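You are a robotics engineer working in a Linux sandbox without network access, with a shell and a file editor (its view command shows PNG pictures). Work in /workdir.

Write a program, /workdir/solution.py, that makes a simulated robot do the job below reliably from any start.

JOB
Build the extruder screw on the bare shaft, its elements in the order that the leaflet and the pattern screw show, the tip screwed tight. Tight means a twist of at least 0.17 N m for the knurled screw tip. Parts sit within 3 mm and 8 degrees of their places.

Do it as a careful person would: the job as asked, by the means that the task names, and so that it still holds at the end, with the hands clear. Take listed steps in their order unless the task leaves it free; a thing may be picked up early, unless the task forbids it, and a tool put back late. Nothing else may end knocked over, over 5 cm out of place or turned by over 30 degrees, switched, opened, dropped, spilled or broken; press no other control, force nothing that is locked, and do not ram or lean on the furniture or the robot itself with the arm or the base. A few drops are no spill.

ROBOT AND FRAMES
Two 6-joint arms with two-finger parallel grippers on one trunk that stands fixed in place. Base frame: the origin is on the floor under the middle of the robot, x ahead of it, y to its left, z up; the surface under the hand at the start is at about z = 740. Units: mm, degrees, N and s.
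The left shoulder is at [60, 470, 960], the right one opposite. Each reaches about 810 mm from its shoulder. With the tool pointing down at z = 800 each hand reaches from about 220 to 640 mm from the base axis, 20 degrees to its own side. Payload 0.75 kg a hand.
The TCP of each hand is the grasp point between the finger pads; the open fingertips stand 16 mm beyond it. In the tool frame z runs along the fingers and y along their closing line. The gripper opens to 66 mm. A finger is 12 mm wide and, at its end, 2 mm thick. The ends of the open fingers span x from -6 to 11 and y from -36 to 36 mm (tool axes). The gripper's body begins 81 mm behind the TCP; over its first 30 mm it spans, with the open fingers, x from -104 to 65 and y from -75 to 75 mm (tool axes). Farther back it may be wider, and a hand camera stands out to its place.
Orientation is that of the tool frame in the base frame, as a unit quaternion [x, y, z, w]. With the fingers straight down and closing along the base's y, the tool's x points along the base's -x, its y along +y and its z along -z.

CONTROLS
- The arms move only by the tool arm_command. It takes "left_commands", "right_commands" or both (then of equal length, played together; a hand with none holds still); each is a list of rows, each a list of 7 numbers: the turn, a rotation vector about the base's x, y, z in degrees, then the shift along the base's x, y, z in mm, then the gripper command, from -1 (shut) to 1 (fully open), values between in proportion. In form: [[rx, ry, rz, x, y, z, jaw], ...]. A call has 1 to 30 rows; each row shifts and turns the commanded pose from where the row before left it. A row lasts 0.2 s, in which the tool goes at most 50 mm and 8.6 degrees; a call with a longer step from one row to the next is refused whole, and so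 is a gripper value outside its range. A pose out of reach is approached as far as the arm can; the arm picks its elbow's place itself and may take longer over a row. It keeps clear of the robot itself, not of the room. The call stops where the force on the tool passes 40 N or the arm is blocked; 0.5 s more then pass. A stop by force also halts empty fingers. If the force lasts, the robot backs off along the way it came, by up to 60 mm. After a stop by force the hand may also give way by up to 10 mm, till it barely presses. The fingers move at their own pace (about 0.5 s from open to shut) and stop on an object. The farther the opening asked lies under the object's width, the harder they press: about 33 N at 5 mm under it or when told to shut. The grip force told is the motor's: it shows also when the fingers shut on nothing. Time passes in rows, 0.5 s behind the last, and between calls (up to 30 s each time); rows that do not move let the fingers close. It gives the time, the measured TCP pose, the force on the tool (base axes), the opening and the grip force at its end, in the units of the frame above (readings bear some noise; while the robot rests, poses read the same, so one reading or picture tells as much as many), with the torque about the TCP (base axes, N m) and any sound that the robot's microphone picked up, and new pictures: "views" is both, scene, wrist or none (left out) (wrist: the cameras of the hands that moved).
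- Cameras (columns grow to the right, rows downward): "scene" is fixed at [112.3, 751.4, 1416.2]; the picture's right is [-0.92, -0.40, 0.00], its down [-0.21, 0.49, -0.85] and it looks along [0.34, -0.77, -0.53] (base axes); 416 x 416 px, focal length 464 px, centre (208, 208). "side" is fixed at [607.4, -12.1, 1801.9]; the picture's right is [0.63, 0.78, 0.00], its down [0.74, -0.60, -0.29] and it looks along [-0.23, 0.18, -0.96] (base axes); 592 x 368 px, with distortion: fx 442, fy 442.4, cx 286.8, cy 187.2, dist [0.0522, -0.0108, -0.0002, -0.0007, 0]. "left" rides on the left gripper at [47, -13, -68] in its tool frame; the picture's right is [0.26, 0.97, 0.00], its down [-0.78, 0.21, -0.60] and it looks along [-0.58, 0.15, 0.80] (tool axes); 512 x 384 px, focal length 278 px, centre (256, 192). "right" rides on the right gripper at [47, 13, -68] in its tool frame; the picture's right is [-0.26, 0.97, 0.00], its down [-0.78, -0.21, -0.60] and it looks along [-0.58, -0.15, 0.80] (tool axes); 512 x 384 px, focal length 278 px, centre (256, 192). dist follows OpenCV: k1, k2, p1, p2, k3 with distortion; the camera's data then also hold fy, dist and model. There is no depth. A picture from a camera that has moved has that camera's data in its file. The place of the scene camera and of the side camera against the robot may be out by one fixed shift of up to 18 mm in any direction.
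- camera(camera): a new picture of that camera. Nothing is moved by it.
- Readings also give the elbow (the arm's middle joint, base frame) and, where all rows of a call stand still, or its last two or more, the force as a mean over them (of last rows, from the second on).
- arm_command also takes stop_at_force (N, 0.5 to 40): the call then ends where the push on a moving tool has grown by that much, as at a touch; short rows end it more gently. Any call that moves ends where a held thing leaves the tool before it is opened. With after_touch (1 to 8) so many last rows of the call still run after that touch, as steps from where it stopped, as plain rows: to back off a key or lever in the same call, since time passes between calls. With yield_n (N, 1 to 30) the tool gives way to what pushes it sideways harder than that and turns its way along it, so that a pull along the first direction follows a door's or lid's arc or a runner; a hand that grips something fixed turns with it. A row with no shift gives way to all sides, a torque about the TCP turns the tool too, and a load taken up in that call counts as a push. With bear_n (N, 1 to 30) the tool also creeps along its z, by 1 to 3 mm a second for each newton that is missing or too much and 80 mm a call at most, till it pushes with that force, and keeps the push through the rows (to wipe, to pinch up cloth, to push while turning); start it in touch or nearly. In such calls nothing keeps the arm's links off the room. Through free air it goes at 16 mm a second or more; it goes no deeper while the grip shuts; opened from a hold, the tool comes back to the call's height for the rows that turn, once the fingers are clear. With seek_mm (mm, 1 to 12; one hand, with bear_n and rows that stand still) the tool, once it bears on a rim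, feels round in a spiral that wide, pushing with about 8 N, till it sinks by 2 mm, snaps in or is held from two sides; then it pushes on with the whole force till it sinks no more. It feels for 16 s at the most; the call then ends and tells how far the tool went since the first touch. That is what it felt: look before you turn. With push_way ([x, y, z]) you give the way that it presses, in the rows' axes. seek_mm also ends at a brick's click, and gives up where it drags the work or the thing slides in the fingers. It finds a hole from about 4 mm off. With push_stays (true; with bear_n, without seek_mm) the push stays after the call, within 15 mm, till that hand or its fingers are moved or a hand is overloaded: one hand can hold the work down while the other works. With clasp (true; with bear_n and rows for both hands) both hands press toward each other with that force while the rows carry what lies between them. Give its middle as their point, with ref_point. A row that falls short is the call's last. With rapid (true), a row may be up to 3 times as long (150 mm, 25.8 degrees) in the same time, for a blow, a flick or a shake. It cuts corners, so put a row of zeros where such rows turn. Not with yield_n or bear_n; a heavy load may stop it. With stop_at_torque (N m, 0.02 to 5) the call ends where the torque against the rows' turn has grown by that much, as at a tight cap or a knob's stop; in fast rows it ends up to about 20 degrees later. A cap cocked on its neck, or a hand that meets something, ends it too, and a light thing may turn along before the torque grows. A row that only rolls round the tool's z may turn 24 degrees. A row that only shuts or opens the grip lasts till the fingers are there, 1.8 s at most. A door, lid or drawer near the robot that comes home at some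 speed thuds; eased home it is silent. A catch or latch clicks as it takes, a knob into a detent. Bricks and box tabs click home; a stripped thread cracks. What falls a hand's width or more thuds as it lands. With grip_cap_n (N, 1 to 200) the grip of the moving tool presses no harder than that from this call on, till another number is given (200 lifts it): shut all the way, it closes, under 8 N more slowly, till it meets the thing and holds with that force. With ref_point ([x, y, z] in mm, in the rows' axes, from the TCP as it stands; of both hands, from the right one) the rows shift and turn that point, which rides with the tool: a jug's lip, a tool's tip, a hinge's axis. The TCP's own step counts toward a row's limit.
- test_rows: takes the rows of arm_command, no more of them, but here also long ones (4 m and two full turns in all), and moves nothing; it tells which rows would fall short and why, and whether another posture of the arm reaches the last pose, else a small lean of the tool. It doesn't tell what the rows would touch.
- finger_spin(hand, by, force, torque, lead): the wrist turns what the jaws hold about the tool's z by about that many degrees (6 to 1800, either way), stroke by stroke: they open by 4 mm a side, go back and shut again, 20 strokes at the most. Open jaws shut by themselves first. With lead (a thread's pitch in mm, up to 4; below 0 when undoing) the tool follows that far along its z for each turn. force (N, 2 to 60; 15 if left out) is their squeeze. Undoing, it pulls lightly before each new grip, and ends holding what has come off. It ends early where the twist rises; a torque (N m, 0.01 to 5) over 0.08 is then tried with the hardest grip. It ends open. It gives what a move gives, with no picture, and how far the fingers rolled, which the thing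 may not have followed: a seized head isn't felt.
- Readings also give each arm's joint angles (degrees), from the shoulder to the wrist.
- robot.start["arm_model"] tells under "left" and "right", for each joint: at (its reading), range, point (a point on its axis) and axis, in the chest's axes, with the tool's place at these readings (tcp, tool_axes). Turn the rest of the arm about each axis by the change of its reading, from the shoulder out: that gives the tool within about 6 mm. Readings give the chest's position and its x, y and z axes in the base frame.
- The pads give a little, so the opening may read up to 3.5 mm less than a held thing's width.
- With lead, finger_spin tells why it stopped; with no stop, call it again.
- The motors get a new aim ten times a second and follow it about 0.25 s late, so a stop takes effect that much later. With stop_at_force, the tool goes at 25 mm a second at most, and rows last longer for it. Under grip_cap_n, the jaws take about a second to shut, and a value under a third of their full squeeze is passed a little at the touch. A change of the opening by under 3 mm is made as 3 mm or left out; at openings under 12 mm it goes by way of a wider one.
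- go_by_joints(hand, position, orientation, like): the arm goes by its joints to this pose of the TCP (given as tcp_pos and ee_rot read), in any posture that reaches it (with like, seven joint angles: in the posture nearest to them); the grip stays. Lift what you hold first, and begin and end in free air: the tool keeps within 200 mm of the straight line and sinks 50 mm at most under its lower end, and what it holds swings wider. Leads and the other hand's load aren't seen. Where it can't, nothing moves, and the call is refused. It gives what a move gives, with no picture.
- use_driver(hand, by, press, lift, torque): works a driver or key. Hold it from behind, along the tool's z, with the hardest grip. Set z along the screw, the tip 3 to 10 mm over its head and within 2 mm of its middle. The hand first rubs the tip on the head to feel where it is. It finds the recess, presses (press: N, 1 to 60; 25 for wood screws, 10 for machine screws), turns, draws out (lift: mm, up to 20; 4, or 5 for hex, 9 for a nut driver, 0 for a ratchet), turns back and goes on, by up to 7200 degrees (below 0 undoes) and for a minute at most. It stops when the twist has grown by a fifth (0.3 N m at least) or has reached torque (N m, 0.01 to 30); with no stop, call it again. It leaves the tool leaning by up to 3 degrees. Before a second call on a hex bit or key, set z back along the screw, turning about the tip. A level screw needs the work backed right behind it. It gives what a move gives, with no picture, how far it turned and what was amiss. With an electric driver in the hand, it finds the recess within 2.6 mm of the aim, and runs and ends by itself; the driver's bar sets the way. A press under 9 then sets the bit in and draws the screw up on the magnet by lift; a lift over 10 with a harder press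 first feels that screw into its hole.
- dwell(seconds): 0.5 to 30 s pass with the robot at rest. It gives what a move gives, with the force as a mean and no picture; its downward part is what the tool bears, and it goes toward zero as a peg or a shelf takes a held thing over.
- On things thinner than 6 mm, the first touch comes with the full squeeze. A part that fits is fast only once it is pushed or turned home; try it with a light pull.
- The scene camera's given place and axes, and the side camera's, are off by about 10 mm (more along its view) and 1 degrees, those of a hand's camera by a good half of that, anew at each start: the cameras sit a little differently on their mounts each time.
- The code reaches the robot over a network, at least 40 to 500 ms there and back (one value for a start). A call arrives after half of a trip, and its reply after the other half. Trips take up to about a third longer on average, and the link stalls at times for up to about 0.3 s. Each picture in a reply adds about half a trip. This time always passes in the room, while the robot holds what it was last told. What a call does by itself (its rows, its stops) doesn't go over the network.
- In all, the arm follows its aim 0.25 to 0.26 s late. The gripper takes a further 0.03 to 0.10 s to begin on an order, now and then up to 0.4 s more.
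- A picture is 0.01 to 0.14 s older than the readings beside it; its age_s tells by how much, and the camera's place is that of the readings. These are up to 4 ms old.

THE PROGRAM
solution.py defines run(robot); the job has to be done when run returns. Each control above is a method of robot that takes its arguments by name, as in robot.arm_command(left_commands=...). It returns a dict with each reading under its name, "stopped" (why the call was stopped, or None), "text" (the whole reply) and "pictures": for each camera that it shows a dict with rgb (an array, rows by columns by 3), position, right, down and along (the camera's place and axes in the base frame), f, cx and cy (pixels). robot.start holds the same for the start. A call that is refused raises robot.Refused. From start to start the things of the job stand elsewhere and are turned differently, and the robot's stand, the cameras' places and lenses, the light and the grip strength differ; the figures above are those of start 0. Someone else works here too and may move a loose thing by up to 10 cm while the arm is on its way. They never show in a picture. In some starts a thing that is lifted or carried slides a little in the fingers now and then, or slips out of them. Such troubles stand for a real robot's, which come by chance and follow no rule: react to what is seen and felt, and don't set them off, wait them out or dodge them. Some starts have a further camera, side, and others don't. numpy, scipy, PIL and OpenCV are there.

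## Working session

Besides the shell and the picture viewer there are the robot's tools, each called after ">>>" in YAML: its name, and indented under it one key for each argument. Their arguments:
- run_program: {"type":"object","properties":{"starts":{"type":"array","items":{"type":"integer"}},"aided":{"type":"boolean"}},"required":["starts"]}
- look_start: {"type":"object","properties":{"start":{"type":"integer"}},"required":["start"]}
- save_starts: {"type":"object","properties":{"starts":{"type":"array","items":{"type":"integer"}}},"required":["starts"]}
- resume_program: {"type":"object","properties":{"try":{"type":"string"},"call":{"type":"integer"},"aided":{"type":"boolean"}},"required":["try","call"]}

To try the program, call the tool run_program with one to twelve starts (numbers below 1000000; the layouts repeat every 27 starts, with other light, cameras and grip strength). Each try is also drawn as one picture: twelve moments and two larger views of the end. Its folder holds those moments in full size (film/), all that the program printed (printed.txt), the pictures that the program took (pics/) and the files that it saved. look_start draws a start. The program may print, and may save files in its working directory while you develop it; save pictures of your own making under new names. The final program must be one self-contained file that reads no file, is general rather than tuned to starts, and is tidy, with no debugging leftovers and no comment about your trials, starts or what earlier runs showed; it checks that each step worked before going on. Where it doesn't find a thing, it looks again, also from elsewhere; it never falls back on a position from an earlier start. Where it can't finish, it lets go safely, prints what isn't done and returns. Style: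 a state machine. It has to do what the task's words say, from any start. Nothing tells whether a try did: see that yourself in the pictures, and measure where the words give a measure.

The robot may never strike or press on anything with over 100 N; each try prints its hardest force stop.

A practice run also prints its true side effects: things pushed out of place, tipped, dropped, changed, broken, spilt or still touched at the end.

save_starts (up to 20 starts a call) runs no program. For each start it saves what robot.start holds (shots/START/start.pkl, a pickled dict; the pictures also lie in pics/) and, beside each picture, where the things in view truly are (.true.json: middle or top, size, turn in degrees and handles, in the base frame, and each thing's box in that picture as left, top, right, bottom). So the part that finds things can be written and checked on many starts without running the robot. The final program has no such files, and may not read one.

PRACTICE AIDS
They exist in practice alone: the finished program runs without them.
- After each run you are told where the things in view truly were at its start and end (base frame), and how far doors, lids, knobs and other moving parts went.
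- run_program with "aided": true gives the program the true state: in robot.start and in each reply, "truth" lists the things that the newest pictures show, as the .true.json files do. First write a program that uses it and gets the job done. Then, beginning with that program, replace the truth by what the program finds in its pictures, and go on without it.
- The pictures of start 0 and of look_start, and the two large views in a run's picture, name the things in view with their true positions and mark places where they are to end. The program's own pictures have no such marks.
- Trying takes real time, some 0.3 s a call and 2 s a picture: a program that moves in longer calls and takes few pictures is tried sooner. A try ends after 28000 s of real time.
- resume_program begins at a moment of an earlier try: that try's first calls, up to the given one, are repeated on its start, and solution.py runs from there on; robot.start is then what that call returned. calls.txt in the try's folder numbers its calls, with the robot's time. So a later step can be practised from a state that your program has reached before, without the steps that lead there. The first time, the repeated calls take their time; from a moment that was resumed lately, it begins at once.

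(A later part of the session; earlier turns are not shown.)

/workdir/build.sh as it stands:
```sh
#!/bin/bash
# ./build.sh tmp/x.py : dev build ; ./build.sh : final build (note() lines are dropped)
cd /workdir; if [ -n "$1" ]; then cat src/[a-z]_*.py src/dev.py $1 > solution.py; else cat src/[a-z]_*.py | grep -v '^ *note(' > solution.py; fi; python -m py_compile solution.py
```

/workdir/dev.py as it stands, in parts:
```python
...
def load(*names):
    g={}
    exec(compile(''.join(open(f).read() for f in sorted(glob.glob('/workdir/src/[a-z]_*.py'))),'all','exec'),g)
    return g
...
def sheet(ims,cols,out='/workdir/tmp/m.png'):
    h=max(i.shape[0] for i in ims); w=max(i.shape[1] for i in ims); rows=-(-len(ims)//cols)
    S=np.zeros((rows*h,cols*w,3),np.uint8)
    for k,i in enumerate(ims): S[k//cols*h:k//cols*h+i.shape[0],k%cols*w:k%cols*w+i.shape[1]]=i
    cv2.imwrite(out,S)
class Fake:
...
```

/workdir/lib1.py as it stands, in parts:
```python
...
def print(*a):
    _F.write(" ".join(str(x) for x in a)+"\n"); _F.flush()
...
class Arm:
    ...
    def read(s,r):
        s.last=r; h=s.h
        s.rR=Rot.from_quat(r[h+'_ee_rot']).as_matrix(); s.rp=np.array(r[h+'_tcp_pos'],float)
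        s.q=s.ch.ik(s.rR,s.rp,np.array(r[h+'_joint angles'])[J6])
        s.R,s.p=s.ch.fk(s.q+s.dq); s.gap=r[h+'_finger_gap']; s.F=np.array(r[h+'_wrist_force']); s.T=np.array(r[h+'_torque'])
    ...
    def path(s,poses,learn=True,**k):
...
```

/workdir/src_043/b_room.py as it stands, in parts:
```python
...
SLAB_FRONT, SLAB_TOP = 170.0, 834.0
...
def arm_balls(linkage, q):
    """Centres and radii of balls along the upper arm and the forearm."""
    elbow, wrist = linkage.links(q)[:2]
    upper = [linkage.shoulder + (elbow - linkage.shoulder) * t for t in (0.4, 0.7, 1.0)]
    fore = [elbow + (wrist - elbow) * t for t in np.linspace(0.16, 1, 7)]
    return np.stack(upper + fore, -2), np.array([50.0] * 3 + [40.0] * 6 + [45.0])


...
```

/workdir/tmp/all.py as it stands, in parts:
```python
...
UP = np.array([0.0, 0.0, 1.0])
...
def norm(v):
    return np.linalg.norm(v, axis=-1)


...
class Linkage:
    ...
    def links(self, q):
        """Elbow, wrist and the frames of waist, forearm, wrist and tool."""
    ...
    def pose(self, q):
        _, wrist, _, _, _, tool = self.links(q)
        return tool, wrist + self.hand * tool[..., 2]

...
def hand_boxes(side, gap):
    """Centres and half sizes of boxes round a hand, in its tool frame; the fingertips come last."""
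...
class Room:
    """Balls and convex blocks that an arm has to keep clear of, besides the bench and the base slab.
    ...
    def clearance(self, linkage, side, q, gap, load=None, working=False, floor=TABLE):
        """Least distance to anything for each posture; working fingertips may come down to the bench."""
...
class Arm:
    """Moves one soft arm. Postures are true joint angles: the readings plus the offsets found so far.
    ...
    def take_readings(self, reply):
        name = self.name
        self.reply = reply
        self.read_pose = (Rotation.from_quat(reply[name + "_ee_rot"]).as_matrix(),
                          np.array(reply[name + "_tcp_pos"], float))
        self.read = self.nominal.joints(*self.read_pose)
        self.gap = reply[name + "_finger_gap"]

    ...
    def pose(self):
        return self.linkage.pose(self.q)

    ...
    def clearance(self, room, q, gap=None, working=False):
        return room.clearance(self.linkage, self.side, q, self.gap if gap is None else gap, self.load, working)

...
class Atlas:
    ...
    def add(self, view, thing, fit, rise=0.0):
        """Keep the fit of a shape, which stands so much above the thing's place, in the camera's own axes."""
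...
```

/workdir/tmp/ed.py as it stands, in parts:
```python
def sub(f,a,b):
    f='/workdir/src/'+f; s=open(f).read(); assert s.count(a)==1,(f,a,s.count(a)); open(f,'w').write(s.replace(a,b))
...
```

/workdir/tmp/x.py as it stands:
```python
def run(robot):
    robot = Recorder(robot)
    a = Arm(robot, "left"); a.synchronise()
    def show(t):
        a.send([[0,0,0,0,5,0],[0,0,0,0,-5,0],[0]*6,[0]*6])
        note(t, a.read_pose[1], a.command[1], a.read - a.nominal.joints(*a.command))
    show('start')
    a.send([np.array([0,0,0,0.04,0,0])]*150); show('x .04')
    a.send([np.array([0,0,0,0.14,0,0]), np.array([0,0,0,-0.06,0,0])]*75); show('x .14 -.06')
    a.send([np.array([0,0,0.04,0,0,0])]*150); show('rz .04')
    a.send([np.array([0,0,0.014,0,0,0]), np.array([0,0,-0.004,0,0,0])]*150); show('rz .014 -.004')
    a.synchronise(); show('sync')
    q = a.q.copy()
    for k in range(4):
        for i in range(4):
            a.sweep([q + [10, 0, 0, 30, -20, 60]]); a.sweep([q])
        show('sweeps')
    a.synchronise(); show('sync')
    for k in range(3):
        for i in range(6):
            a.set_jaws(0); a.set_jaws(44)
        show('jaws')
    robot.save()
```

```bash
cd /workdir; cat src/c_arm.py; head -c 1500 runs/044_start116/calls.txt; ls runs/044_start110/pics | tail -30; ls runs/044_start110/film
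```

```text
# ---------------------------------------------------------------- one arm

def nominal_mount(side):
    right, down, along = [0.256 * side, 0.9667, 0], [-0.776, 0.2055 * side, -0.5965], [-0.5766, 0.1527 * side, 0.8027]
    return Rotation.from_matrix(np.array([right, down, along]).T).as_matrix(), np.array([47.2, -12.7 * side, -67.9])


class Lag:
    """How far each joint rests from its aim: it droops, and friction holds it back.

    A Kalman filter learns both for the shoulder and the elbow, which bear the arm's weight.
    """

    NOISE = np.array([1, 0.1, 0.22, 1, 1, 1])
    DRIFT = np.array([0, 1, 1, 0, 0, 0])[:, None, None] * np.diag([1, 0.15])

    def __init__(self, linkage):
        self.linkage = linkage
        self.way = np.zeros(6)
        self.sizes = np.array([(0, 0.1), (0.75, 0.55), (0.55, 0.33), (0, 0.17), (0, 0.17), (0, 0.17)])
        self.doubt = 0.06 * self.DRIFT

    def terms(self, read):
        elbow, wrist, waist, _, _, tool = self.linkage.links(read)
        middle = 0.3 * elbow + 0.55 * wrist + 60 * tool[:, 2] - 0.85 * self.linkage.shoulder
        loads = np.array([1, max(middle @ waist[:, 0] / 235, 0.3), 1, 1, 1, 1])
        return loads[:, None] * np.c_[np.ones(6), -self.way]

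    def aim(self, before, after):
        """Where to aim the joints so that they go from one posture to another."""
        self.way = np.sign(after - before) * (np.abs(after - before) > 0.04)
        self.doubt += self.DRIFT * (0.0005 + 0.0001 * np.abs(after - before).sum())
        return after - (self.terms(after) * self.sizes).sum(1)

    def learn(self, aim, read):
        terms = self.terms(read) * np.abs(self.way)[:, None]
        spread = apply(self.doubt, terms)
        gain = spread / ((terms * spread).sum(1) + self.NOISE ** 2)[:, None]
        self.sizes += gain * np.clip(read - aim - (terms * self.sizes).sum(1), -0.7, 0.7)[:, None]
        self.sizes = np.clip(self.sizes, [-0.5, 0.05], [2, 1.2])
        self.doubt -= gain[:, :, None] * spread[:, None]


class Arm:
    """Moves one soft arm. Postures are true joint angles: the readings plus the offsets found so far.

    The errors are the joints' offsets, the shoulder's shift, and the camera's turn and shift on its mount.
    """

    SPEED = np.array([4.0, 4, 4.5, 7, 6, 8])
    DIVISIONS = np.repeat([100, 10], 3)  # The robot rounds its rows to these parts of a degree and of a mm.

    def __init__(self, robot, name):
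        self.robot, self.name = robot, name
        self.side = 1 if name == "left" else -1
        self.nominal, self.linkage = (Linkage(robot.start["arm_model"][name], np.array(robot.start["chest position"]))
                                      for _ in range(2))
        self.errors = np.zeros(15)
        self.mount = nominal_mount(self.side)
        self.lag = Lag(self.nominal)
        self.jaw = 1.0
        self.load = None
        self.take_readings(robot.start)
        self.command = self.read_pose

    def take_readings(self, reply):
        name = self.name
        self.reply = reply
        self.read_pose = (Rotation.from_quat(reply[name + "_ee_rot"]).as_matrix(),
                          np.array(reply[name + "_tcp_pos"], float))
        self.read = self.nominal.joints(*self.read_pose)
        self.gap = reply[name + "_finger_gap"]

    def true_of(self, read):
        return read + self.errors[:6]

    def read_of(self, q):
        return q - self.errors[:6]

    def correct(self, step):
        self.errors = self.errors + step
        self.linkage.shoulder = self.nominal.shoulder + self.errors[6:9]

    @property
    def q(self):
        return self.true_of(self.read)

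    @property
    def pose(self):
        return self.linkage.pose(self.q)

    @property
    def tcp(self):
        return self.pose[1]

    @property
    def lens(self):
        """The camera's axes and place in the tool frame."""
        return turn(self.errors[-6:-3]) @ self.mount[0], self.mount[1] + self.errors[-3:]

    def camera(self, q):
        (tool, tcp), (axes, eye) = self.linkage.pose(q), self.lens
        return tool @ axes, tcp + tool @ eye

    def clearance(self, room, q, gap=None, working=False):
        return room.clearance(self.linkage, self.side, q, self.gap if gap is None else gap, self.load, working)

    def leeway(self, room, q, gap, working=False):
        """The clearance, or nil for postures that the robot would take for touching its own base."""
        if not len(q):
            return np.zeros(0)
        own = Room().clearance(self.nominal, self.side, self.read_of(q), gap, floor=0)
        return self.clearance(room, q, gap, working) * (own > 6)

    def send(self, rows):
        """Play rows and keep track of the commanded pose."""
        for first in range(0, len(rows), 30):
            part = [[float(v) for v in row] + [self.jaw] for row in rows[first:first + 30]]
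            reply = self.robot.arm_command(**{self.name + "_commands": part}, views="none")
            self.take_readings(reply)
            if reply["stopped"] or "short by" in reply["text"]:
                self.command = self.read_pose
                raise Trouble(f"{self.name} arm: {reply['stopped'] or 'a pose is out of reach'}")
            for row in part:
                self.command = turn(row[:3]) @ self.command[0], self.command[1] + row[3:6]

    def follow(self, path, start=None, learn=True):
        """Go through postures, aiming beyond each by the joints' droop and friction, and come to rest."""
        reads = self.read_of(np.vstack([self.q if start is None else start, path]))
        tool, tcp = self.command
        rows = []
        for before, after in zip(reads, reads[1:]):
            next_tool, next_tcp = self.nominal.pose(self.lag.aim(before, after))
            step = np.r_[turn_of(next_tool @ tool.T), next_tcp - tcp]
            count = int(max(norm(step[:3]) / 8.5, norm(step[3:]) / 49)) + 1
            row = np.round(step / count * self.DIVISIONS) / self.DIVISIONS
            rows += [row] * count
            tool, tcp = turn(count * row[:3]) @ tool, tcp + count * row[3:]
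        self.send(rows + [np.zeros(6)] * int(min(1.5 * np.abs(after - before).max(), 5)))
        if learn:
            self.lag.learn(self.nominal.joints(*self.command), self.read)

    def sweep(self, goals):
        """Go from posture to posture along straight lines of the joints, easing in and out."""
        path, q = [], self.q
        for goal in goals:
            count = int(1.3 * np.abs((goal - q) / self.SPEED).max()) + 2
            share = np.linspace(0, 1, count + 1)[1:, None]
            path += list(q + (goal - q) * (share + 3 * share ** 2 - 2 * share ** 3) / 2)
            q = goal
        self.follow(path)

    def line(self, tool, tcp, step=20.0):
        """Postures along the straight way of the tool to a pose."""
        now, here = self.pose
        spin = turn_of(tool @ now.T)
        count = int(max(norm(tcp - here) / step, norm(spin) / 5)) + 1
        share = np.linspace(0, 1, count + 1)[1:, None]
        return self.linkage.joints(turn(spin * share) @ now, here + (tcp - here) * share)

    def glide(self, tool, tcp, step=20.0, learn=True):
        self.follow(self.line(tool, tcp, step), learn=learn)

    def nudge(self, tcp):
        """Correct the place with the three big joints; the elbow moves in jerks, so it is spared small steps."""
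        spins, pivots = self.linkage.axes(self.q)
        moves = np.cross(spins, self.tcp - pivots) * RAD
        change = np.linalg.lstsq(moves[:3].T, tcp - self.tcp, rcond=None)[0]
        if abs(change[2]) < 0.25:
            change = np.linalg.lstsq(moves[:2].T, tcp - self.tcp, rcond=None)[0]
        self.follow([self.q + np.pad(change, (0, 6 - len(change)))])

    def settle(self, tool, tcp, within, tries=4, step=20.0):
        """Glide to a pose and correct until the readings are close to it."""
        self.glide(tool, tcp, step)
        for _ in range(tries - 1):
            if norm(turn_of(self.pose[0] @ tool.T)) > 1.5:
                self.glide(tool, tcp, step)
            elif norm(self.tcp - tcp) > within:
                self.nudge(tcp)

    def travel(self, room, goal):
        self.sweep(find_way(self, room, self.q, goal))

    def set_jaws(self, gap):
        self.jaw = float(np.clip(gap / 33 - 1, -1, 1))
        self.send([np.zeros(6)])

    def synchronise(self):
        """Give the robot an absolute pose, so that the commanded one is known."""
        tool, tcp = self.nominal.pose(self.lag.aim(self.read, self.read))
        reply = self.robot.go_by_joints(hand=self.name, position=tcp.tolist(),
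                                        orientation=Rotation.from_matrix(tool).as_quat().tolist(),
                                        like=self.reply[self.name + "_joint angles"])
        self.command = tool, tcp
        self.take_readings(reply)


def find_way(arm, room, start, goal, margin=24.0):
    """Postures that lead to the goal clear of the room, from a lazily checked road map."""
    linkage = arm.linkage
    ends = np.array([start, goal])
    end_tcps, end_gaps = linkage.pose(ends)[1], arm.clearance(room, ends)

    def free(a, b):
        q = np.linspace(a, b, int(np.abs((b - a) / [1, 1, 1, 3, 2, 4]).max()) + 2)
        away = norm(linkage.pose(q)[1][:, None] - end_tcps)
        needed = np.minimum((end_gaps - 3 + 0.15 * away).min(1), margin)
        return (arm.clearance(room, q) >= needed).all()

    if free(start, goal):
        return [goal]
    chance = np.random.default_rng(0)
    for count in (60, 200, 500):
        share = np.clip(chance.uniform(-0.4, 1.4, (count, 1)) + chance.normal(0, 0.15, (count, 6)), 0, 1)
        detours = chance.normal([0, -22, 0, 0, 8, 0], [9, 12, 16, 12, 18, 25], (count, 6))
        nodes = start + (goal - start) * share + detours * chance.uniform(0, 1, (count, 1))
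        nodes = nodes[linkage.slack(nodes) > 0]
        nodes = np.vstack([ends, nodes[arm.clearance(room, nodes) > margin]])
        costs = norm((nodes[:, None] - nodes) / Arm.SPEED) + 3
        queue, parent = [(costs[0, 1], 0.0, 0, 0)], {}
        while queue:
            _, spent, node, before = heapq.heappop(queue)
            if node in parent or (node and not free(nodes[before], nodes[node])):
                continue
            parent[node] = before
            if node == 1:
                way = [1]
                while parent[way[-1]]:
                    way.append(parent[way[-1]])
                return list(nodes[way[::-1]])
            for other in {1, *np.argsort(costs[node])[:30].tolist()} - parent.keys():
                cost = spent + costs[node, other]
                heapq.heappush(queue, (cost + costs[other, 1], cost, other, node))
    raise Trouble(f"{arm.name} arm: no clear way")
1 0.9 s go_by_joints
2 1.9 s go_by_joints
3 6.7 s arm_command
4 9.2 s arm_command
5 10.2 s arm_command
6 10.5 s camera
7 16.9 s arm_command
8 22.5 s arm_command
9 23.5 s arm_command
10 23.8 s camera
11 27.0 s arm_command
12 28.0 s arm_command
13 28.3 s camera
14 31.6 s arm_command
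15 32.7 s arm_command
16 32.9 s camera
17 41.0 s arm_command
18 45.0 s arm_command
19 46.1 s arm_command
20 46.4 s camera
21 53.4 s arm_command
22 60.2 s arm_command
23 63.0 s arm_command
24 64.0 s arm_command
25 64.3 s camera
26 71.2 s arm_command
27 78.0 s arm_command
28 79.7 s arm_command
29 80.7 s arm_command
30 81.0 s camera
31 88.0 s arm_command
32 89.4 s arm_command
33 90.4 s arm_command
34 90.7 s camera
35 95.0 s arm_command
36 96.1 s arm_command
37 96.5 s camera
38 101.8 s arm_command
39 102.8 s arm_command
40 103.0 s camera
41 107.6 s arm_command
42 114.4 s arm_command
43 118.4 s arm_command
44 119.4 s arm_command
45 119.8 s camera
46 126.9 s arm_command
47 133.3 s arm_command
48 134.3 s arm_command
49 134.6 s camera
50 141.6 s arm_command
51 147.6 s arm_command
52 148.6 s arm_command
53 148.9 s camera
54 158.7 s arm_command
55 164.1 s arm_command
56 165.1 s arm_command
57 165.3 s camera
58 175.1 s arm_command
59 176.1 s arm_command
60 176.4 s camera
61 183.0 s arm_command
62 184.0 s arm_command
63 184.3 s camera
64 191.2 s arm_command
65 192.2 s arm_command
66 192.6 s camera
67 208.9 s arm_command
68 209.9 s arm_command
69 210.2 s camera
70 217.2 s arm_command
71 218.2 s arm_command
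72 22738_right.json
738_right.png
743_right.json
743_right.png
753_right.json
753_right.png
757_right.json
757_right.png
771_right.json
771_right.png
777_left.json
777_left.png
782_left.json
782_left.png
798_left.json
798_left.png
805_right.json
805_right.png
810_right.json
810_right.png
820_right.json
820_right.png
824_right.json
824_right.png
836_right.json
836_right.png
844_left.json
844_left.png
847_left.json
847_left.png
00_0s.png
01_63s.png
02_127s.png
03_214s.png
04_341s.png
05_536s.png
06_824s.png
07_1076s.png
08_1324s.png
09_1547s.png
10_1904s.png
11_2293s.png
```

```bash
cd /workdir; cp solution.py final_043.py; cat tmp/job.py; cat src/dev.py | head -120; cat > tmp/k.py <<'E'
from dev import *
import glob
fs=sorted(glob.glob('/workdir/runs/044_start110/pics/*.png'),key=lambda p:int(os.path.basename(p).split('_')[0]))
print(len(fs),[os.path.basename(f) for f in fs[-30:]])
ims=[cv2.imread(f)[...,::-1][::-1,::-1] for f in fs[-30:][::2][:12]]
sheet([cv2.resize(i,None,fx=.65,fy=.65) for i in ims],4)
E
./py tmp/k.py
```

```text
def run(robot):
    robot = Recorder(robot)
    job = Job(robot)
    try: job.run(job.survey)
    finally: robot.save()


import pickle, time
np.set_printoptions(precision=2, suppress=True, linewidth=200)
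_OUT = []
def note(*a):
    if not _OUT: _OUT.append(open("out.txt", "w"))
    _OUT[0].write(" ".join(str(x) for x in a) + "\n"); _OUT[0].flush()
class Recorder:
    def __init__(s, robot): s.r = robot; s.start = robot.start; s.Refused = robot.Refused; s.log = []; s.truth = robot.start.get('truth'); s.n = 0
    def __getattr__(s, name):
        f = getattr(s.r, name)
        def call(**k):
            s.n += 1
            r = f(**k); s.log.append((name, k, r))
            if r.get('truth'): s.truth = r['truth']
            return r
        return call
    def save(s): pickle.dump((s.start, s.log), open('log.pkl', 'wb'))
import io, zlib, os
def checkpoint(job, state, folder='.'):
    class P(pickle.Pickler):
        def persistent_id(s, o):
            if o is job.robot: return 'robot'
            if isinstance(o, type) and o.__module__ == __name__: return 'class ' + o.__name__
            if o is job.bench.maps or o is job.bench.surveys: return 'list'
    b = io.BytesIO(); P(b).dump((job, state.__name__)); os.makedirs(folder + '/states', exist_ok=True)
    open(f'{folder}/states/{job.robot.n}.z', 'wb').write(zlib.compress(b.getvalue(), 1))
    return job.robot.n
def restore(path, robot):
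    class U(pickle.Unpickler):
        def persistent_load(s, p): return robot if p == 'robot' else [] if p == 'list' else globals()[p[6:]]
        def find_class(s, m, n): return globals()[n] if n in globals() and not m.startswith(('numpy', 'builtins')) else super().find_class(m, n)
    job, name = U(io.BytesIO(zlib.decompress(open(path, 'rb').read()))).load()
    robot.n = int(os.path.basename(path)[:-2])
    return job, getattr(job, name)
def truly(robot, word):
    return [(t['centre'], t.get('tilt'), t.get('yaw')) for t in robot.truth or [] if word in t['name']]
143 ['634_left.png', '639_left.png', '649_right.png', '652_right.png', '659_right.png', '663_right.png', '673_right.png', '676_right.png', '693_right.png', '699_left.png', '705_left.png', '713_left.png', '716_left.png', '732_left.png', '738_right.png', '743_right.png', '753_right.png', '757_right.png', '771_right.png', '777_left.png', '782_left.png', '798_left.png', '805_right.png', '810_right.png', '820_right.png', '824_right.png', '836_right.png', '844_left.png', '847_left.png', '1176_left.png']
```

View /workdir/tmp/m.png

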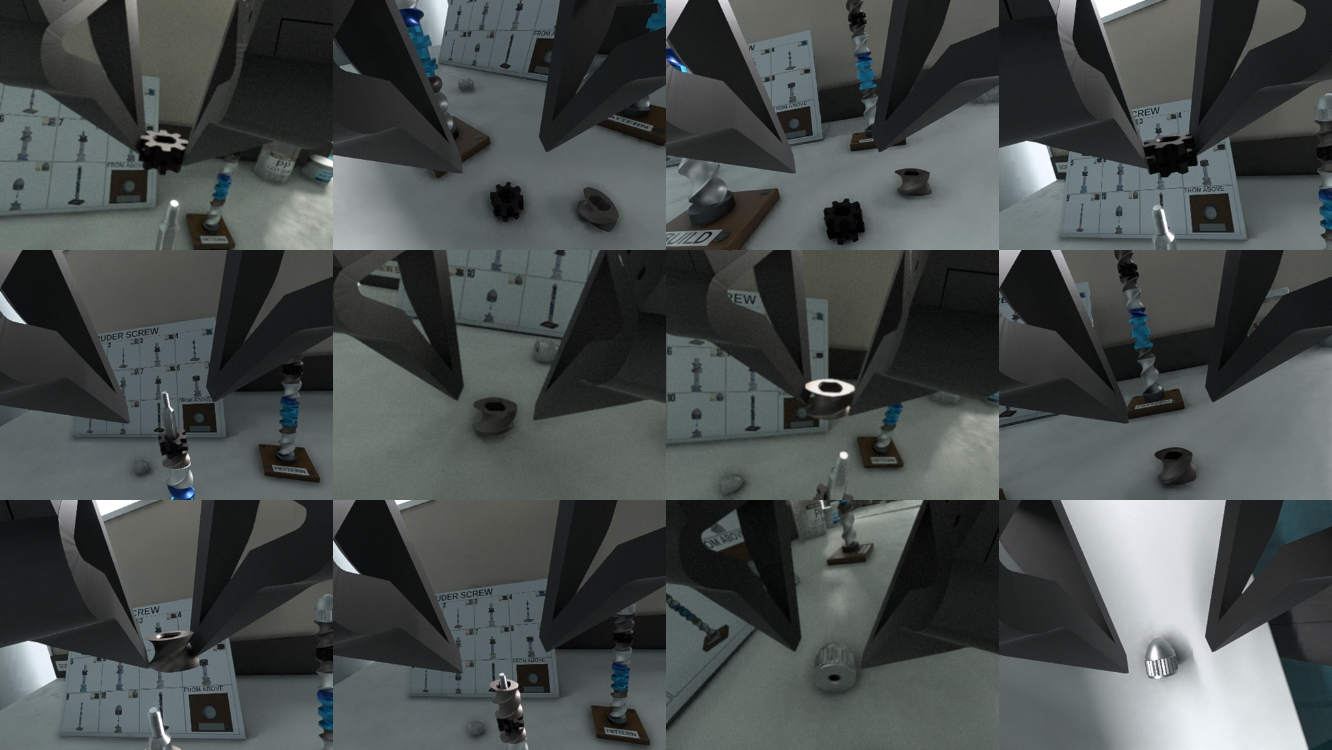

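```bash
cd /workdir; ./build.sh tmp/job.py
```

```text
(no output)
```

>>> run_program:
  starts: [116,111,105]
  aided: true

```text
start 116: the program ran to its end; ended at 1964 s after 954 calls; force stops 0; side effects: none; picture: runs/045_start116/film.png
truly, at the start (base frame, mm): feed element middle [500.0, -112.0, 752.0], turned 77.0 degrees; feed element middle [472.0, -287.0, 752.0], turned -137.0 degrees; metering element middle [404.0, -370.0, 748.0], turned -107.0 degrees; kneading block middle [285.0, 136.0, 750.0], turned 138.0 degrees; kneading block middle [264.0, -18.0, 750.0], turned -29.0 degrees; reverse element middle [417.0, -12.0, 746.0], turned 83.0 degrees; feed element middle [317.0, -323.0, 752.0], turned -108.0 degrees; metering element middle [315.0, -154.0, 748.0], turned 147.0 degrees; toothed mixer middle [265.0, -375.0, 747.0], turned -101.0 degrees; metering element middle [518.0, 1.0, 748.0], turned -21.0 degrees; metering element middle [237.0, -159.0, 748.0], turned -143.0 degrees; knurled screw tip middle [327.0, -36.0, 752.0], turned -131.0 degrees
truly, at the end (base frame, mm): feed element middle [390.0, -100.0, 892.0], turned 90.0 degrees; feed element middle [390.0, -100.0, 776.0], turned -90.0 degrees; metering element middle [390.0, -100.0, 820.0], turned 90.0 degrees; kneading block middle [390.0, -100.0, 858.0], turned 90.0 degrees; kneading block middle [390.0, -100.0, 838.0], turned -90.0 degrees; reverse element middle [390.0, -100.0, 874.0], turned 90.0 degrees; feed element middle [390.0, -100.0, 800.0], turned 90.0 degrees; metering element middle [390.0, -100.0, 942.0], turned -90.0 degrees; toothed mixer middle [390.0, -100.0, 927.0], turned 89.0 degrees; metering element middle [390.0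, -100.0, 958.0], turned -90.0 degrees; metering element middle [390.0, -100.0, 912.0], turned 90.0 degrees; knurled screw tip middle [390.0, -100.0, 980.0], turned 177.0 degrees
gather: right arm: a pose is out of reach
gather: right arm: a pose is out of reach
gather: right arm: a pose is out of reach
gather: right arm: a pose is out of reach
gather: right arm: a pose is out of reach
gather: right arm: a pose is out of reach
The screw is built and its tip is tight.

start 111: the program ran to its end; ended at 1860 s after 980 calls; force stops 0; side effects: none; picture: runs/045_start111/film.png
truly, at the start (base frame, mm): feed element middle [451.0, 380.0, 752.0], turned 131.0 degrees; feed element middle [415.0, -135.0, 752.0], turned -124.0 degrees; metering element middle [312.0, -5.0, 748.0], turned -63.0 degrees; kneading block middle [555.0, 121.0, 750.0], turned -153.0 degrees; kneading block middle [291.0, 132.0, 750.0], turned -179.0 degrees; reverse element middle [417.0, 150.0, 746.0], turned -179.0 degrees; feed element middle [293.0, -88.0, 752.0], turned 81.0 degrees; metering element middle [338.0, 201.0, 748.0], turned 60.0 degrees; toothed mixer middle [505.0, 79.0, 747.0], turned -99.0 degrees; metering element middle [392.0, -55.0, 748.0], turned -60.0 degrees; metering element middle [422.0, 303.0, 748.0], turned 25.0 degrees; knurled screw tip middle [402.0, -204.0, 752.0], turned 24.0 degrees
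truly, at the end (base frame, mm): feed element middle [390.0, 50.0, 776.0], turned -90.0 degrees; feed element middle [390.0, 50.0, 892.0], turned -91.0 degrees; metering element middle [390.0, 50.0, 942.0], turned -89.0 degrees; kneading block middle [390.0, 50.0, 858.0], turned -91.0 degrees; kneading block middle [390.0, 50.0, 838.0], turned 92.0 degrees; reverse element middle [390.0, 50.0, 874.0], turned -90.0 degrees; feed element middle [390.0, 50.0, 800.0], turned 90.0 degrees; metering element middle [390.0, 50.0, 912.0], turned -92.0 degrees; toothed mixer middle [390.0, 50.0, 927.0], turned -89.0 degrees; metering element middle [390.0, 50.0, 958.0], turned -90.0 degrees; metering element middle [390.0, 50.0, 820.0], turned 90.0 degrees; knurled screw tip middle [390.0, 50.0, 980.0], turned 80.0 degrees
pick: the metering is no longer where it was
The screw is built and its tip is tight.

start 105: the program ran to its end; ended at 1755 s after 980 calls; force stops 0; side effects: none; picture: runs/045_start105/film.png
truly, at the start (base frame, mm): feed element middle [557.0, 93.0, 752.0], turned -3.0 degrees; feed element middle [399.0, -257.0, 752.0], turned 141.0 degrees; metering element middle [491.0, 137.0, 748.0], turned -167.0 degrees; kneading block middle [445.0, 248.0, 750.0], turned -37.0 degrees; kneading block middle [547.0, -337.0, 750.0], turned -119.0 degrees; reverse element middle [257.0, 16.0, 746.0], turned -108.0 degrees; feed element middle [328.0, -292.0, 752.0], turned -120.0 degrees; metering element middle [317.0, 79.0, 748.0], turned -174.0 degrees; toothed mixer middle [501.0, -94.0, 747.0], turned -78.0 degrees; metering element middle [346.0, 222.0, 748.0], turned 130.0 degrees; metering element middle [602.0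, -27.0, 748.0], turned -121.0 degrees; knurled screw tip middle [281.0, -190.0, 752.0], turned 173.0 degrees
truly, at the end (base frame, mm): feed element middle [440.0, 0.0, 892.0], turned -90.0 degrees; feed element middle [440.0, 0.0, 776.0], turned -89.0 degrees; metering element middle [440.0, 0.0, 912.0], turned -90.0 degrees; kneading block middle [440.0, 0.0, 838.0], turned 90.0 degrees; kneading block middle [440.0, 0.0, 858.0], turned -91.0 degrees; reverse element middle [440.0, 0.0, 874.0], turned 90.0 degrees; feed element middle [440.0, 0.0, 800.0], turned -91.0 degrees; metering element middle [440.0, 0.0, 820.0], turned -91.0 degrees; toothed mixer middle [440.0, 0.0, 927.0], turned -90.0 degrees; metering element middle [440.0, 0.0, 942.0], turned 89.0 degrees; metering element middle [440.0, 0.0, 958.0], turned -90.0 degrees; knurled screw tip middle [440.0, 0.0, 980.0], turned 92.0 degrees
pick: left arm: stopped in row 7 (left hand): the held thing left the tool; the commanded pose is now the measured one
pick: right arm: stopped in row 5 (right hand): the held thing left the tool; the commanded pose is now the measured one
The screw is built and its tip is tight.
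```

```bash
cd /workdir; cp final_043.py solution.py; grep -n -B3 -A2 "TROUBLE" runs/045_start116/out.txt | cut -c1-150 | head -50; cat > tmp/k.py <<'E'
from dev import *
st,log=pickle.load(open('/workdir/runs/045_start116/log.pkl','rb'))
for i,(n,k,r) in enumerate(log):
    if 'short by' in r.get('text',''):
        print(i+1,n,len(k['right_commands']),[l for l in r['text'].split('\n') if 'short' in l], np.array(log[i-1][2]['right_joint angles']), np.array(r['right_joint angles']))
print([j['range'] for j in st['arm_model']['right']['joints']] if 'joints' in st['arm_model']['right'] else st['arm_model']['right'])
E
./py tmp/k.py; sed -n '/^class Linkage/,/^class Room/p' src/[ab]_*.py | head -90
```

```text
9-inspect [ 404. -378.  750.] metering 0 0.68 0.24 [ 403.01 -373.03  748.6 ]
10-inspect [ 316. -332.  750.] feed 0 0.61 0.19 [ 316.64 -325.26  752.15]
11-inspect [ 266. -374.  750.] mixer 0 0.57 0.22 [ 264.51 -378.59  748.2 ]
12:TROUBLE right arm: a pose is out of reach
13-STATE recover 86 30
14-STATE gather 89 30
15-inspect [ 266. -374.  750.] mixer 0 0.54 0.24 [ 264.57 -378.03  748.1 ]
16:TROUBLE right arm: a pose is out of reach
17-STATE recover 93 32
18-STATE gather 96 32
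19-inspect [ 266. -374.  750.] mixer 0 0.55 0.23 [ 264.58 -377.92  748.11]
20:TROUBLE right arm: a pose is out of reach
21-STATE recover 100 34
22-STATE gather 103 34
23-inspect [ 266. -374.  750.] mixer 0 0.54 0.25 [ 263.67 -378.63  748.06]
24:TROUBLE right arm: a pose is out of reach
25-STATE recover 107 37
26-STATE gather 110 37
27-inspect [ 266. -374.  750.] mixer 0 0.55 0.19 [ 264.2  -378.79  748.09]
28:TROUBLE right arm: a pose is out of reach
29-STATE recover 114 39
30-STATE gather 117 39
31-inspect [ 266. -374.  750.] mixer 0 0.57 0.2 [ 264.35 -378.33  748.25]
32:TROUBLE right arm: a pose is out of reach
33-STATE recover 121 41
34-STATE gather 124 41
class Linkage:
    """Closed-form kinematics of one arm, with waist and rolls counted anticlockwise."""

    LOW = np.array([-120.0, -90, 28, -105, 14, -166])
    HIGH = np.array([120.0, 68, 165, 105, 119, 166])

    def __init__(self, model, chest):
        moving = [0, 1, 3, 4, 5, 6]
        points = np.array(model["point"])[moving] + chest
        way = np.sign(model["axis"][0][2])
        self.signs = np.array([way, 1, 1, way, 1, way])
        at = np.array(model["at"])[moving] * self.signs
        self.shoulder = points[1]
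        self.upper = (rz(at[0]) @ ry(at[1])).T @ (points[2] - points[1]) * [1, 0, 1]
        self.fore = norm(points[4] - points[2])
        self.hand = norm(np.array(model["tcp"]) + chest - points[4])

    def links(self, q):
        """Elbow, wrist and the frames of waist, forearm, wrist and tool."""
        waist = rz(q[..., 0])
        fore = waist @ ry(q[..., 1] + q[..., 2])
        roll = fore @ rz(q[..., 3])
        tool = roll @ ry(q[..., 4]) @ rz(q[..., 5])
        elbow = self.shoulder + waist @ ry(q[..., 1]) @ self.upper
        return elbow, elbow + self.fore * fore[..., 2], waist, fore, roll, tool

    def pose(self, q):
        _, wrist, _, _, _, tool = self.links(q)
        return tool, wrist + self.hand * tool[..., 2]

    def axes(self, q):
        """Direction of each joint's axis and a point on it."""
        elbow, wrist, waist, fore, roll, tool = self.links(q)
        return (np.array([UP, waist[:, 1], waist[:, 1], fore[:, 2], roll[:, 1], tool[:, 2]]),
                np.array([self.shoulder, self.shoulder, elbow, wrist, wrist, wrist]))

    def joints(self, tool, tcp):
        """Elbow-up joint angles; a pose out of reach gives a stretched elbow."""
        reach = tcp - self.hand * tool[..., 2] - self.shoulder
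        far, upper = norm(reach), norm(self.upper)
        rise = np.arcsin(reach[..., 2] / far) / RAD

        def corner(near, opposite):
            return np.arccos(np.clip((near ** 2 + far ** 2 - opposite ** 2) / (2 * near * far), -1, 1)) / RAD

        waist = heading(reach)
        shoulder = np.arctan2(self.upper[2], self.upper[0]) / RAD - rise - corner(upper, self.fore)
        pitch = 90 - rise + corner(self.fore, upper)
        rest = transposed(rz(waist) @ ry(pitch)) @ tool
        return np.stack([waist, shoulder, pitch - shoulder, heading(rest[..., 2]),
                         np.arccos(np.clip(rest[..., 2, 2], -1, 1)) / RAD,
                         np.arctan2(rest[..., 2, 1], -rest[..., 2, 0]) / RAD], -1)

    def slack(self, q):
        """Degrees left to the nearest working limit of a joint."""
        return np.minimum(q - self.LOW, self.HIGH - q).min(-1)


# ---------------------------------------------------------------- what stands in the way

SLAB_FRONT, SLAB_TOP = 170.0, 834.0


def hand_boxes(side, gap):
    """Centres and half sizes of boxes round a hand, in its tool frame; the fingertips come last."""
    camera = sorted([-2 * side, -31 * side])
    boxes = [(-28, 22, -76, 76, -104, -77), (22, 66, *camera, -104, -64), (-120, -30, -26, 26, -144, -96),
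             (-36, 36, -36, 36, -190, -100)]
    for x0, x1, thick, z0, z1 in ((-33, 25, 28, -77, -32), (-24, 21, 22, -32, -15), (-14, 15, 14, -15, 2),
                                  (-7, 8, 6, 2, 16)):
        boxes += [(x0, x1, gap / 2, gap / 2 + thick, z0, z1), (x0, x1, -gap / 2 - thick, -gap / 2, z0, z1)]
    spans = np.array(boxes, float).reshape(-1, 3, 2)
    return spans.mean(2), (spans[..., 1] - spans[..., 0]) / 2


def arm_balls(linkage, q):
    """Centres and radii of balls along the upper arm and the forearm."""
    elbow, wrist = linkage.links(q)[:2]
    upper = [linkage.shoulder + (elbow - linkage.shoulder) * t for t in (0.4, 0.7, 1.0)]
    fore = [elbow + (wrist - elbow) * t for t in np.linspace(0.16, 1, 7)]
    return np.stack(upper + fore, -2), np.array([50.0] * 3 + [40.0] * 6 + [45.0])


def column(xy, bottom, top, radius):
    heights = np.linspace(bottom, top, int((top - bottom) / 10) + 2)
    return [(xy[0], xy[1], z, radius) for z in heights]


class Room:Traceback (most recent call last):
  File "/workdir/tmp/k.py", line 5, in <module>
    print(i+1,n,len(k['right_commands']),[l for l in r['text'].split('\n') if 'short' in l], np.array(log[i-1][2]['right_joint angles']), np.array(r['right_joint angles']))
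                                                                                                      ~~~~~~~~~~~^^^^^^^^^^^^^^^^^^^^^^
KeyError: 'right_joint angles'
```

```bash
cd /workdir; cat > tmp/k.py <<'E'
from dev import *
st,log=pickle.load(open('/workdir/runs/045_start116/log.pkl','rb'))
last=None
for i,(n,k,r) in enumerate(log):
    if 'short by' in r.get('text',''):
        print(i+1,n,len(k['right_commands']),r['text'][:330].replace('\n',' | '), np.array(last), np.array(r['right_joint angles']))
    last=r.get('right_joint angles',last)
print(st['arm_model']['right']['range'])
E
./py tmp/k.py; sed -n '/^class Room/,$p' src/b_room.py
```

```text
86 arm_command 15 clock: 262.5 | left_tcp_pos: [301.8, 528.3, 1109.5] | left_ee_rot: [-0.094, 0.994, 0.034, 0.05] | left_wrist_force: [1.4, 0.3, 0.5] | left_torque: [0.0, -0.03, -0.02] | left_finger_gap: 66.0 | left_grip_force: 0.1 | left_joint angles: [-11.0, -24.2, 0.0, 104.7, -3.2, 93.4, -0.6] | left_elbow: [-7.1, 456.9, 1258.2] | right_tcp_pos: [243.3, -403.7, [   7.6    6.2    0.   139.    21.5   48.8 -141.6] [  28.1   -9.2    0.   156.5  -17.3   27.9 -122.2]
93 arm_command 14 clock: 275.6 | left_tcp_pos: [301.3, 528.2, 1109.6] | left_ee_rot: [-0.095, 0.994, 0.034, 0.051] | left_wrist_force: [0.6, 0.2, 0.3] | left_torque: [0.01, -0.03, -0.02] | left_finger_gap: 66.0 | left_grip_force: 0.1 | left_joint angles: [-11.0, -24.2, 0.0, 104.7, -3.2, 93.4, -0.5] | left_elbow: [-8.0, 456.9, 1257.9] | right_tcp_pos: [246.8, -401. [  10.7    8.4    0.   135.2   16.9   52.  -149.6] [  28.7   -9.4    0.   155.9  -18.    28.3 -124.2]
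100 arm_command 15 clock: 288.1 | left_tcp_pos: [301.2, 528.2, 1109.7] | left_ee_rot: [-0.095, 0.994, 0.034, 0.051] | left_wrist_force: [0.1, 0.5, 0.1] | left_torque: [0.0, 0.02, -0.02] | left_finger_gap: 66.0 | left_grip_force: 0.0 | left_joint angles: [-11.0, -24.3, 0.0, 104.7, -3.2, 93.4, -0.5] | left_elbow: [-8.0, 456.9, 1257.9] | right_tcp_pos: [247.8, -398.4, [  14.    10.7    0.   132.2   12.3   55.  -157.6] [  30.4   -9.5    0.   155.7  -20.2   28.8 -123.2]
107 arm_command 18 clock: 302.1 | left_tcp_pos: [301.2, 528.2, 1109.8] | left_ee_rot: [-0.095, 0.994, 0.034, 0.051] | left_wrist_force: [0.2, 0.4, 0.7] | left_torque: [0.05, 0.0, -0.02] | left_finger_gap: 66.0 | left_grip_force: 0.1 | left_joint angles: [-11.0, -24.3, 0.0, 104.7, -3.2, 93.4, -0.5] | left_elbow: [-8.0, 456.9, 1257.9] | right_tcp_pos: [251.2, -395.6, [   4.     0.6    0.   147.3   31.9   40.2 -125.1] [  28.3   -7.2    0.   156.8  -19.1   22.7 -120.3]
114 arm_command 17 clock: 316.1 | left_tcp_pos: [301.1, 528.2, 1109.9] | left_ee_rot: [-0.095, 0.994, 0.034, 0.051] | left_wrist_force: [1.3, 0.9, 0.2] | left_torque: [0.01, 0.0, -0.01] | left_finger_gap: 66.0 | left_grip_force: 0.1 | left_joint angles: [-11.0, -24.3, 0.0, 104.7, -3.2, 93.4, -0.5] | left_elbow: [-8.0, 456.9, 1257.9] | right_tcp_pos: [255.4, -391.6, [   5.3    3.8    0.   142.7   26.6   44.9 -133.6] [  29.5   -6.5    0.   156.   -21.1   22.8 -120.9]
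121 arm_command 15 clock: 329.9 | left_tcp_pos: [301.1, 528.2, 1109.9] | left_ee_rot: [-0.095, 0.994, 0.034, 0.051] | left_wrist_force: [0.3, 0.0, 0.6] | left_torque: [-0.03, -0.02, -0.03] | left_finger_gap: 66.0 | left_grip_force: 0.0 | left_joint angles: [-11.0, -24.3, 0.0, 104.7, -3.3, 93.4, -0.5] | left_elbow: [-8.0, 456.9, 1257.9] | right_tcp_pos: [244.5, -402 [   7.5    6.5    0.   138.7   21.8   48.8 -141.9] [  28.5   -9.4    0.   156.6  -18.    27.5 -121.8]
[[-175.0, 175.0], [-104.0, 70.0], [0.0, 0.0], [2.0, 178.0], [-175.0, 175.0], [-105.0, 126.0], [-175.0, 175.0]]
class Room:
    """Balls and convex blocks that an arm has to keep clear of, besides the bench and the base slab.

    Farther than SEARCH_RADIUS from the middle nothing has been looked at, so the hand stays high there.
    """

    CORNERS = np.array([(x, y, z) for x in (-1, 1) for y in (-1, 1) for z in (-1, 1)], float)

    def __init__(self, balls=(), blocks=(), middle=None):
        self.balls = np.array(balls, float).reshape(-1, 4)
        self.blocks, self.middle = list(blocks), middle

    def to_blocks(self, points):
        ahead, above = points[..., 0] - SLAB_FRONT, points[..., 2] - SLAB_TOP
        gaps = np.hypot(np.maximum(ahead, 0), np.maximum(above, 0)) + np.minimum(np.maximum(ahead, above), 0)
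        for normals, offsets in self.blocks:
            gaps = np.minimum(gaps, (points @ normals.T - offsets).max(-1))
        if self.middle is not None:
            inside = SEARCH_RADIUS + 60 - norm(points[..., :2] - self.middle[:2])
            gaps = np.minimum(gaps, np.maximum(inside, points[..., 2] - TABLE - 165))
        return gaps

    def clearance(self, linkage, side, q, gap, load=None, working=False, floor=TABLE):
        """Least distance to anything for each posture; working fingertips may come down to the bench."""
        q = np.reshape(q, (-1, 6))
        if len(q) > 400:
            return np.concatenate([self.clearance(linkage, side, q[i:i + 400], gap, load, working, floor)
                                   for i in range(0, len(q), 400)])
        tool, tcp = linkage.pose(q)
        centres, halves = hand_boxes(side, gap)
        if load is not None and not working:
            centres, halves = np.vstack([centres, load]), np.vstack([halves, [15, 13, 15]])
        corners = centres[:, None] + halves[:, None] * self.CORNERS
        rail = (corners[0, [0, 1, 4, 5]] + corners[0, [2, 3, 6, 7]]) / 2
        points = np.vstack([rail, corners.reshape(-1, 3)]) @ transposed(tool) + tcp[:, None]
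        low = points[:, :-32] if working else points
        least = np.minimum(low[..., 2].min(1) - floor, self.to_blocks(points).min(1))
        joints, radii = arm_balls(linkage, q)
        least = np.minimum(least, (np.minimum(self.to_blocks(joints), joints[..., 2] - floor) - radii).min(1))
        if len(self.balls):
            apart = norm(joints[:, :, None] - self.balls[:, :3]) - radii[:, None] - self.balls[:, 3]
            least = np.minimum(least, apart.min((1, 2)))
            local = (self.balls[:, :3] - tcp[:, None]) @ tool
            i, j = np.nonzero(norm(local - [0, 0, -90]) < 190 + self.balls[:, 3])
            out = np.abs(local[i, j, None] - centres) - halves
            gaps = norm(np.maximum(out, 0)) + np.minimum(out.max(-1), 0)
            np.minimum.at(least, i, gaps.min(1) - self.balls[j, 3])
        return np.minimum(least, 60)
```

```bash
cd /workdir; cat > tmp/k.py <<'E'
from dev import *
import re,glob
st,log=pickle.load(open('/workdir/runs/045_start116/log.pkl','rb'))
arm=Arm(Fake(st),'right')
for i,(n,k,r) in enumerate(log):
    if 'short by' in r.get('text',''):
        t=r['text']; j=t.index('short by'); arm.take_readings(r)
        print(i+1,t[max(j-80,0):j+200].replace('\n',' | '), arm.read, r['right_tcp_pos'], Room().clearance(arm.nominal,arm.side,arm.read,66,floor=0))
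E
./py tmp/k.py; grep -l "out of reach" runs/*/printed.txt
```

```text
86 hed as far as the arm can: row 10 (row 10: the arm would meet the robot's body; short by 6.0 mm and 4.0 degrees) | right joints allow a turn about the tool's z of: [30.0, 0.0] | chest position: [-0.1, -0.0, 960.1] | chest axes: [[1.0, 0.0, 0.0], [0.0, 1.0, 0.0], [0.0, 0.0, 1.0]] [  27.96   -9.21  156.47  -17.02   27.96 -122.55] [243.3, -403.7, 816.5] [23.68]
93 ached as far as the arm can: row 9 (row 9: the arm would meet the robot's body; short by 5.0 mm and 2.0 degrees) | right joints allow a turn about the tool's z of: [300.0, 0.0] | chest position: [-0.1, -0.0, 960.1] | chest axes: [[1.0, 0.0, 0.0], [0.0, 1.0, 0.0], [0.0, 0.0, 1.0]] [  28.7    -9.31  155.85  -17.9    28.42 -124.26] [246.8, -401.0, 819.0] [30.23]
100 ached as far as the arm can: row 9 (row 9: the arm would meet the robot's body; short by 5.0 mm and 2.0 degrees) | right joints allow a turn about the tool's z of: [300.0, 0.0] | chest position: [-0.1, -0.0, 960.1] | chest axes: [[1.0, 0.0, 0.0], [0.0, 1.0, 0.0], [0.0, 0.0, 1.0]] [  30.37   -9.44  155.64  -20.11   28.93 -123.29] [247.8, -398.4, 820.7] [33.78]
107 hed as far as the arm can: row 14 (row 14: the arm would meet the robot's body; short by 8.0 mm and 5.0 degrees) | right joints allow a turn about the tool's z of: [290.0, 0.0] | chest position: [-0.1, -0.0, 960.1] | chest axes: [[1.0, 0.0, 0.0], [0.0, 1.0, 0.0], [0.0, 0.0, 1.0]] [  28.27   -7.22  156.81  -18.99   22.68 -120.47] [251.2, -395.6, 810.6] [28.75]
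114 hed as far as the arm can: row 12 (row 12: the arm would meet the robot's body; short by 3.0 mm and 2.0 degrees) | right joints allow a turn about the tool's z of: [290.0, 0.0] | chest position: [-0.1, -0.0, 960.1] | chest axes: [[1.0, 0.0, 0.0], [0.0, 1.0, 0.0], [0.0, 0.0, 1.0]] [  29.45   -6.48  155.93  -20.97   22.91 -121.  ] [255.4, -391.6, 811.1] [35.82]
121 hed as far as the arm can: row 10 (row 10: the arm would meet the robot's body; short by 6.0 mm and 4.0 degrees) | right joints allow a turn about the tool's z of: [30.0, 0.0] | chest position: [-0.1, -0.0, 960.1] | chest axes: [[1.0, 0.0, 0.0], [0.0, 1.0, 0.0], [0.0, 0.0, 1.0]] [  28.42   -9.26  156.53  -17.86   27.53 -121.9 ] [244.5, -402.3, 816.8] [24.88]
runs/015_start0/printed.txt
runs/044_start116/printed.txt
runs/045_start116/printed.txt
```

```bash
cd /workdir; cat > tmp/k.py <<'E'
from dev import *
import re,glob
def gaps(arm,q,gap):
    L=arm.nominal; tool,tcp=L.pose(q); c,h=hand_boxes(arm.side,gap)
    elbow,wrist=L.links(q)[:2]
    out=[]
    for pts in (L.shoulder+np.arange(-130,1,10)[:,None]*UP, L.shoulder+(elbow-L.shoulder)*np.linspace(0,0.6,12)[:,None]):
        loc=(pts-tcp)@tool; o=np.abs(loc[:,None]-c)-h; g=norm(np.maximum(o,0)); i,j=np.unravel_index(g.argmin(),g.shape)
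        out+=[g.min(),i,j]
    return out
R=[]
for f in sorted(glob.glob('/workdir/runs/04[1-5]_*/log.pkl'))+['/workdir/runs/015_start0/log.pkl']:
    try: st,log=pickle.load(open(f,'rb'))
    except Exception as e: continue
    arms={h:Arm(Fake(st),h) for h in ('left','right')}
    for i,(n,k,r) in enumerate(log):
        if n!='arm_command': continue
        h='left' if 'left_commands' in k else 'right'; a=arms[h]; a.take_readings(r)
        if a.read[2]>135: R.append((f.split('/')[-2],i,h,'short by' in r['text'],np.array(gaps(a,a.read,a.gap)),a.read.copy()))
pickle.dump(R,open('/workdir/tmp/own.pkl','wb'))
R.sort(key=lambda r:r[4][0]); seen=set()
for r in R:
    if (r[0],r[3]) in seen and not r[3]: continue
    seen.add((r[0],r[3])); print(*r)
    if len(seen)>12: break
E
./py tmp/k.py; cat runs/015_start0/printed.txt | head -5 | cut -c1-200
```

```text
045_start116 101 right False [86.26 11.    2.   88.24  0.    2.  ] [  30.3   -10.1   155.72  -19.7    28.85 -124.1 ]
045_start116 99 right True [87.17 11.    2.   89.34  0.    2.  ] [  30.37   -9.44  155.64  -20.11   28.93 -123.29]
045_start116 92 right True [88.67 11.    2.   90.8   0.    2.  ] [  28.7    -9.31  155.85  -17.9    28.42 -124.26]
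045_start116 120 right True [90.92 11.    2.   93.53  0.    2.  ] [  28.42   -9.26  156.53  -17.86   27.53 -121.9 ]
045_start116 85 right True [91.03 11.    2.   93.4   0.    2.  ] [  27.96   -9.21  156.47  -17.02   27.96 -122.55]
045_start116 113 right True [93.31 10.    2.   98.93  0.    2.  ] [  29.45   -6.48  155.93  -20.97   22.91 -121.  ]
045_start116 106 right True [94.12 10.    2.   99.48  0.    2.  ] [  28.27   -7.22  156.81  -18.99   22.68 -120.47]
042_start62 95 right False [125.66   8.     0.   133.54   0.     0.  ] [   6.33   -7.11  154.64   39.23   30.   -100.22]
042_start67 81 left False [154.83   6.     5.   154.46   6.     2.  ] [-27.66   0.19 137.98 -16.19  57.74 144.59]
041_start55 558 left False [163.14   1.     0.   180.19   3.     2.  ] [ -5.53  16.66 140.92 -20.9   32.26 145.03]
041_start69 139 right False [191.32   7.     1.   178.26   4.     3.  ] [ 12.51   0.4  144.27  26.64  22.54 -61.89]
045_start105 152 right False [197.11   5.     0.   202.66   6.     3.  ] [ 59.56  11.24 141.06 -62.3   35.81 136.05]
041_start81 246 left False [232.43  13.     3.   210.75   6.     3.  ] [-31.69   5.89 136.98 -29.63  20.38  49.32]
Traceback (most recent call last):
```

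```bash
cd /workdir/tmp && python - <<'E'
from ed import *
f='b_room.py'
sub(f,"SLAB_FRONT, SLAB_TOP = 170.0, 834.0\n","SLAB_FRONT, SLAB_TOP = 170.0, 834.0\nSHOULDER_RADIUS = 100.0\n")
sub(f,"""        joints, radii = arm_balls(linkage, q)
""","""        least = np.minimum(least, norm(points - linkage.shoulder).min(1) - SHOULDER_RADIUS)
        joints, radii = arm_balls(linkage, q)
""")
sub(f,"besides the bench and the base slab.","besides the bench, the base slab and its shoulder.")
E
cd /workdir; cat > tmp/k.py <<'E'
from dev import *
R=pickle.load(open('/workdir/tmp/own.pkl','rb')); st=pickle.load(open('/workdir/shots/0/start.pkl','rb'))
R.sort(key=lambda r:r[4][0])
for r in R[:22:2]+R[22:40:4]:
    a=Arm(Fake(st),r[2]); print(r[0],r[3],round(r[4][0]),Room().clearance(a.nominal,a.side,r[5],66,floor=0))
E
./py tmp/k.py; ./build.sh; python tmp/lint.py; grep -n "leeway" solution.py
```

```text
045_start116 False 86 [-11.78]
045_start116 True 87 [-10.67]
045_start116 True 89 [-9.21]
045_start116 False 91 [-6.64]
045_start116 True 91 [-6.49]
045_start116 True 91 [-6.62]
045_start116 False 92 [-1.86]
045_start116 True 93 [-1.1]
045_start116 True 94 [-0.55]
045_start116 False 105 [7.27]
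042_start62 False 126 [26.63]
045_start116 False 143 [38.48]
042_start62 False 154 [37.05]
042_start67 False 155 [31.32]
042_start62 False 155 [37.4]
045_start116 False 156 [39.14]
unread attrs set()
undefined set()
2155 lines
345:    def leeway(self, room, q, gap, working=False):
1227:        good[good] = arm.leeway(room, q[good], 66) > 24
1537:    leeway = np.min([arm.leeway(room, stage[good], gap, working=True) for stage in q], axis=0)
1539:    cost[good] = np.where(leeway > 2, 8 / slack[good] + 12 / np.maximum(leeway, 2), np.inf)
```

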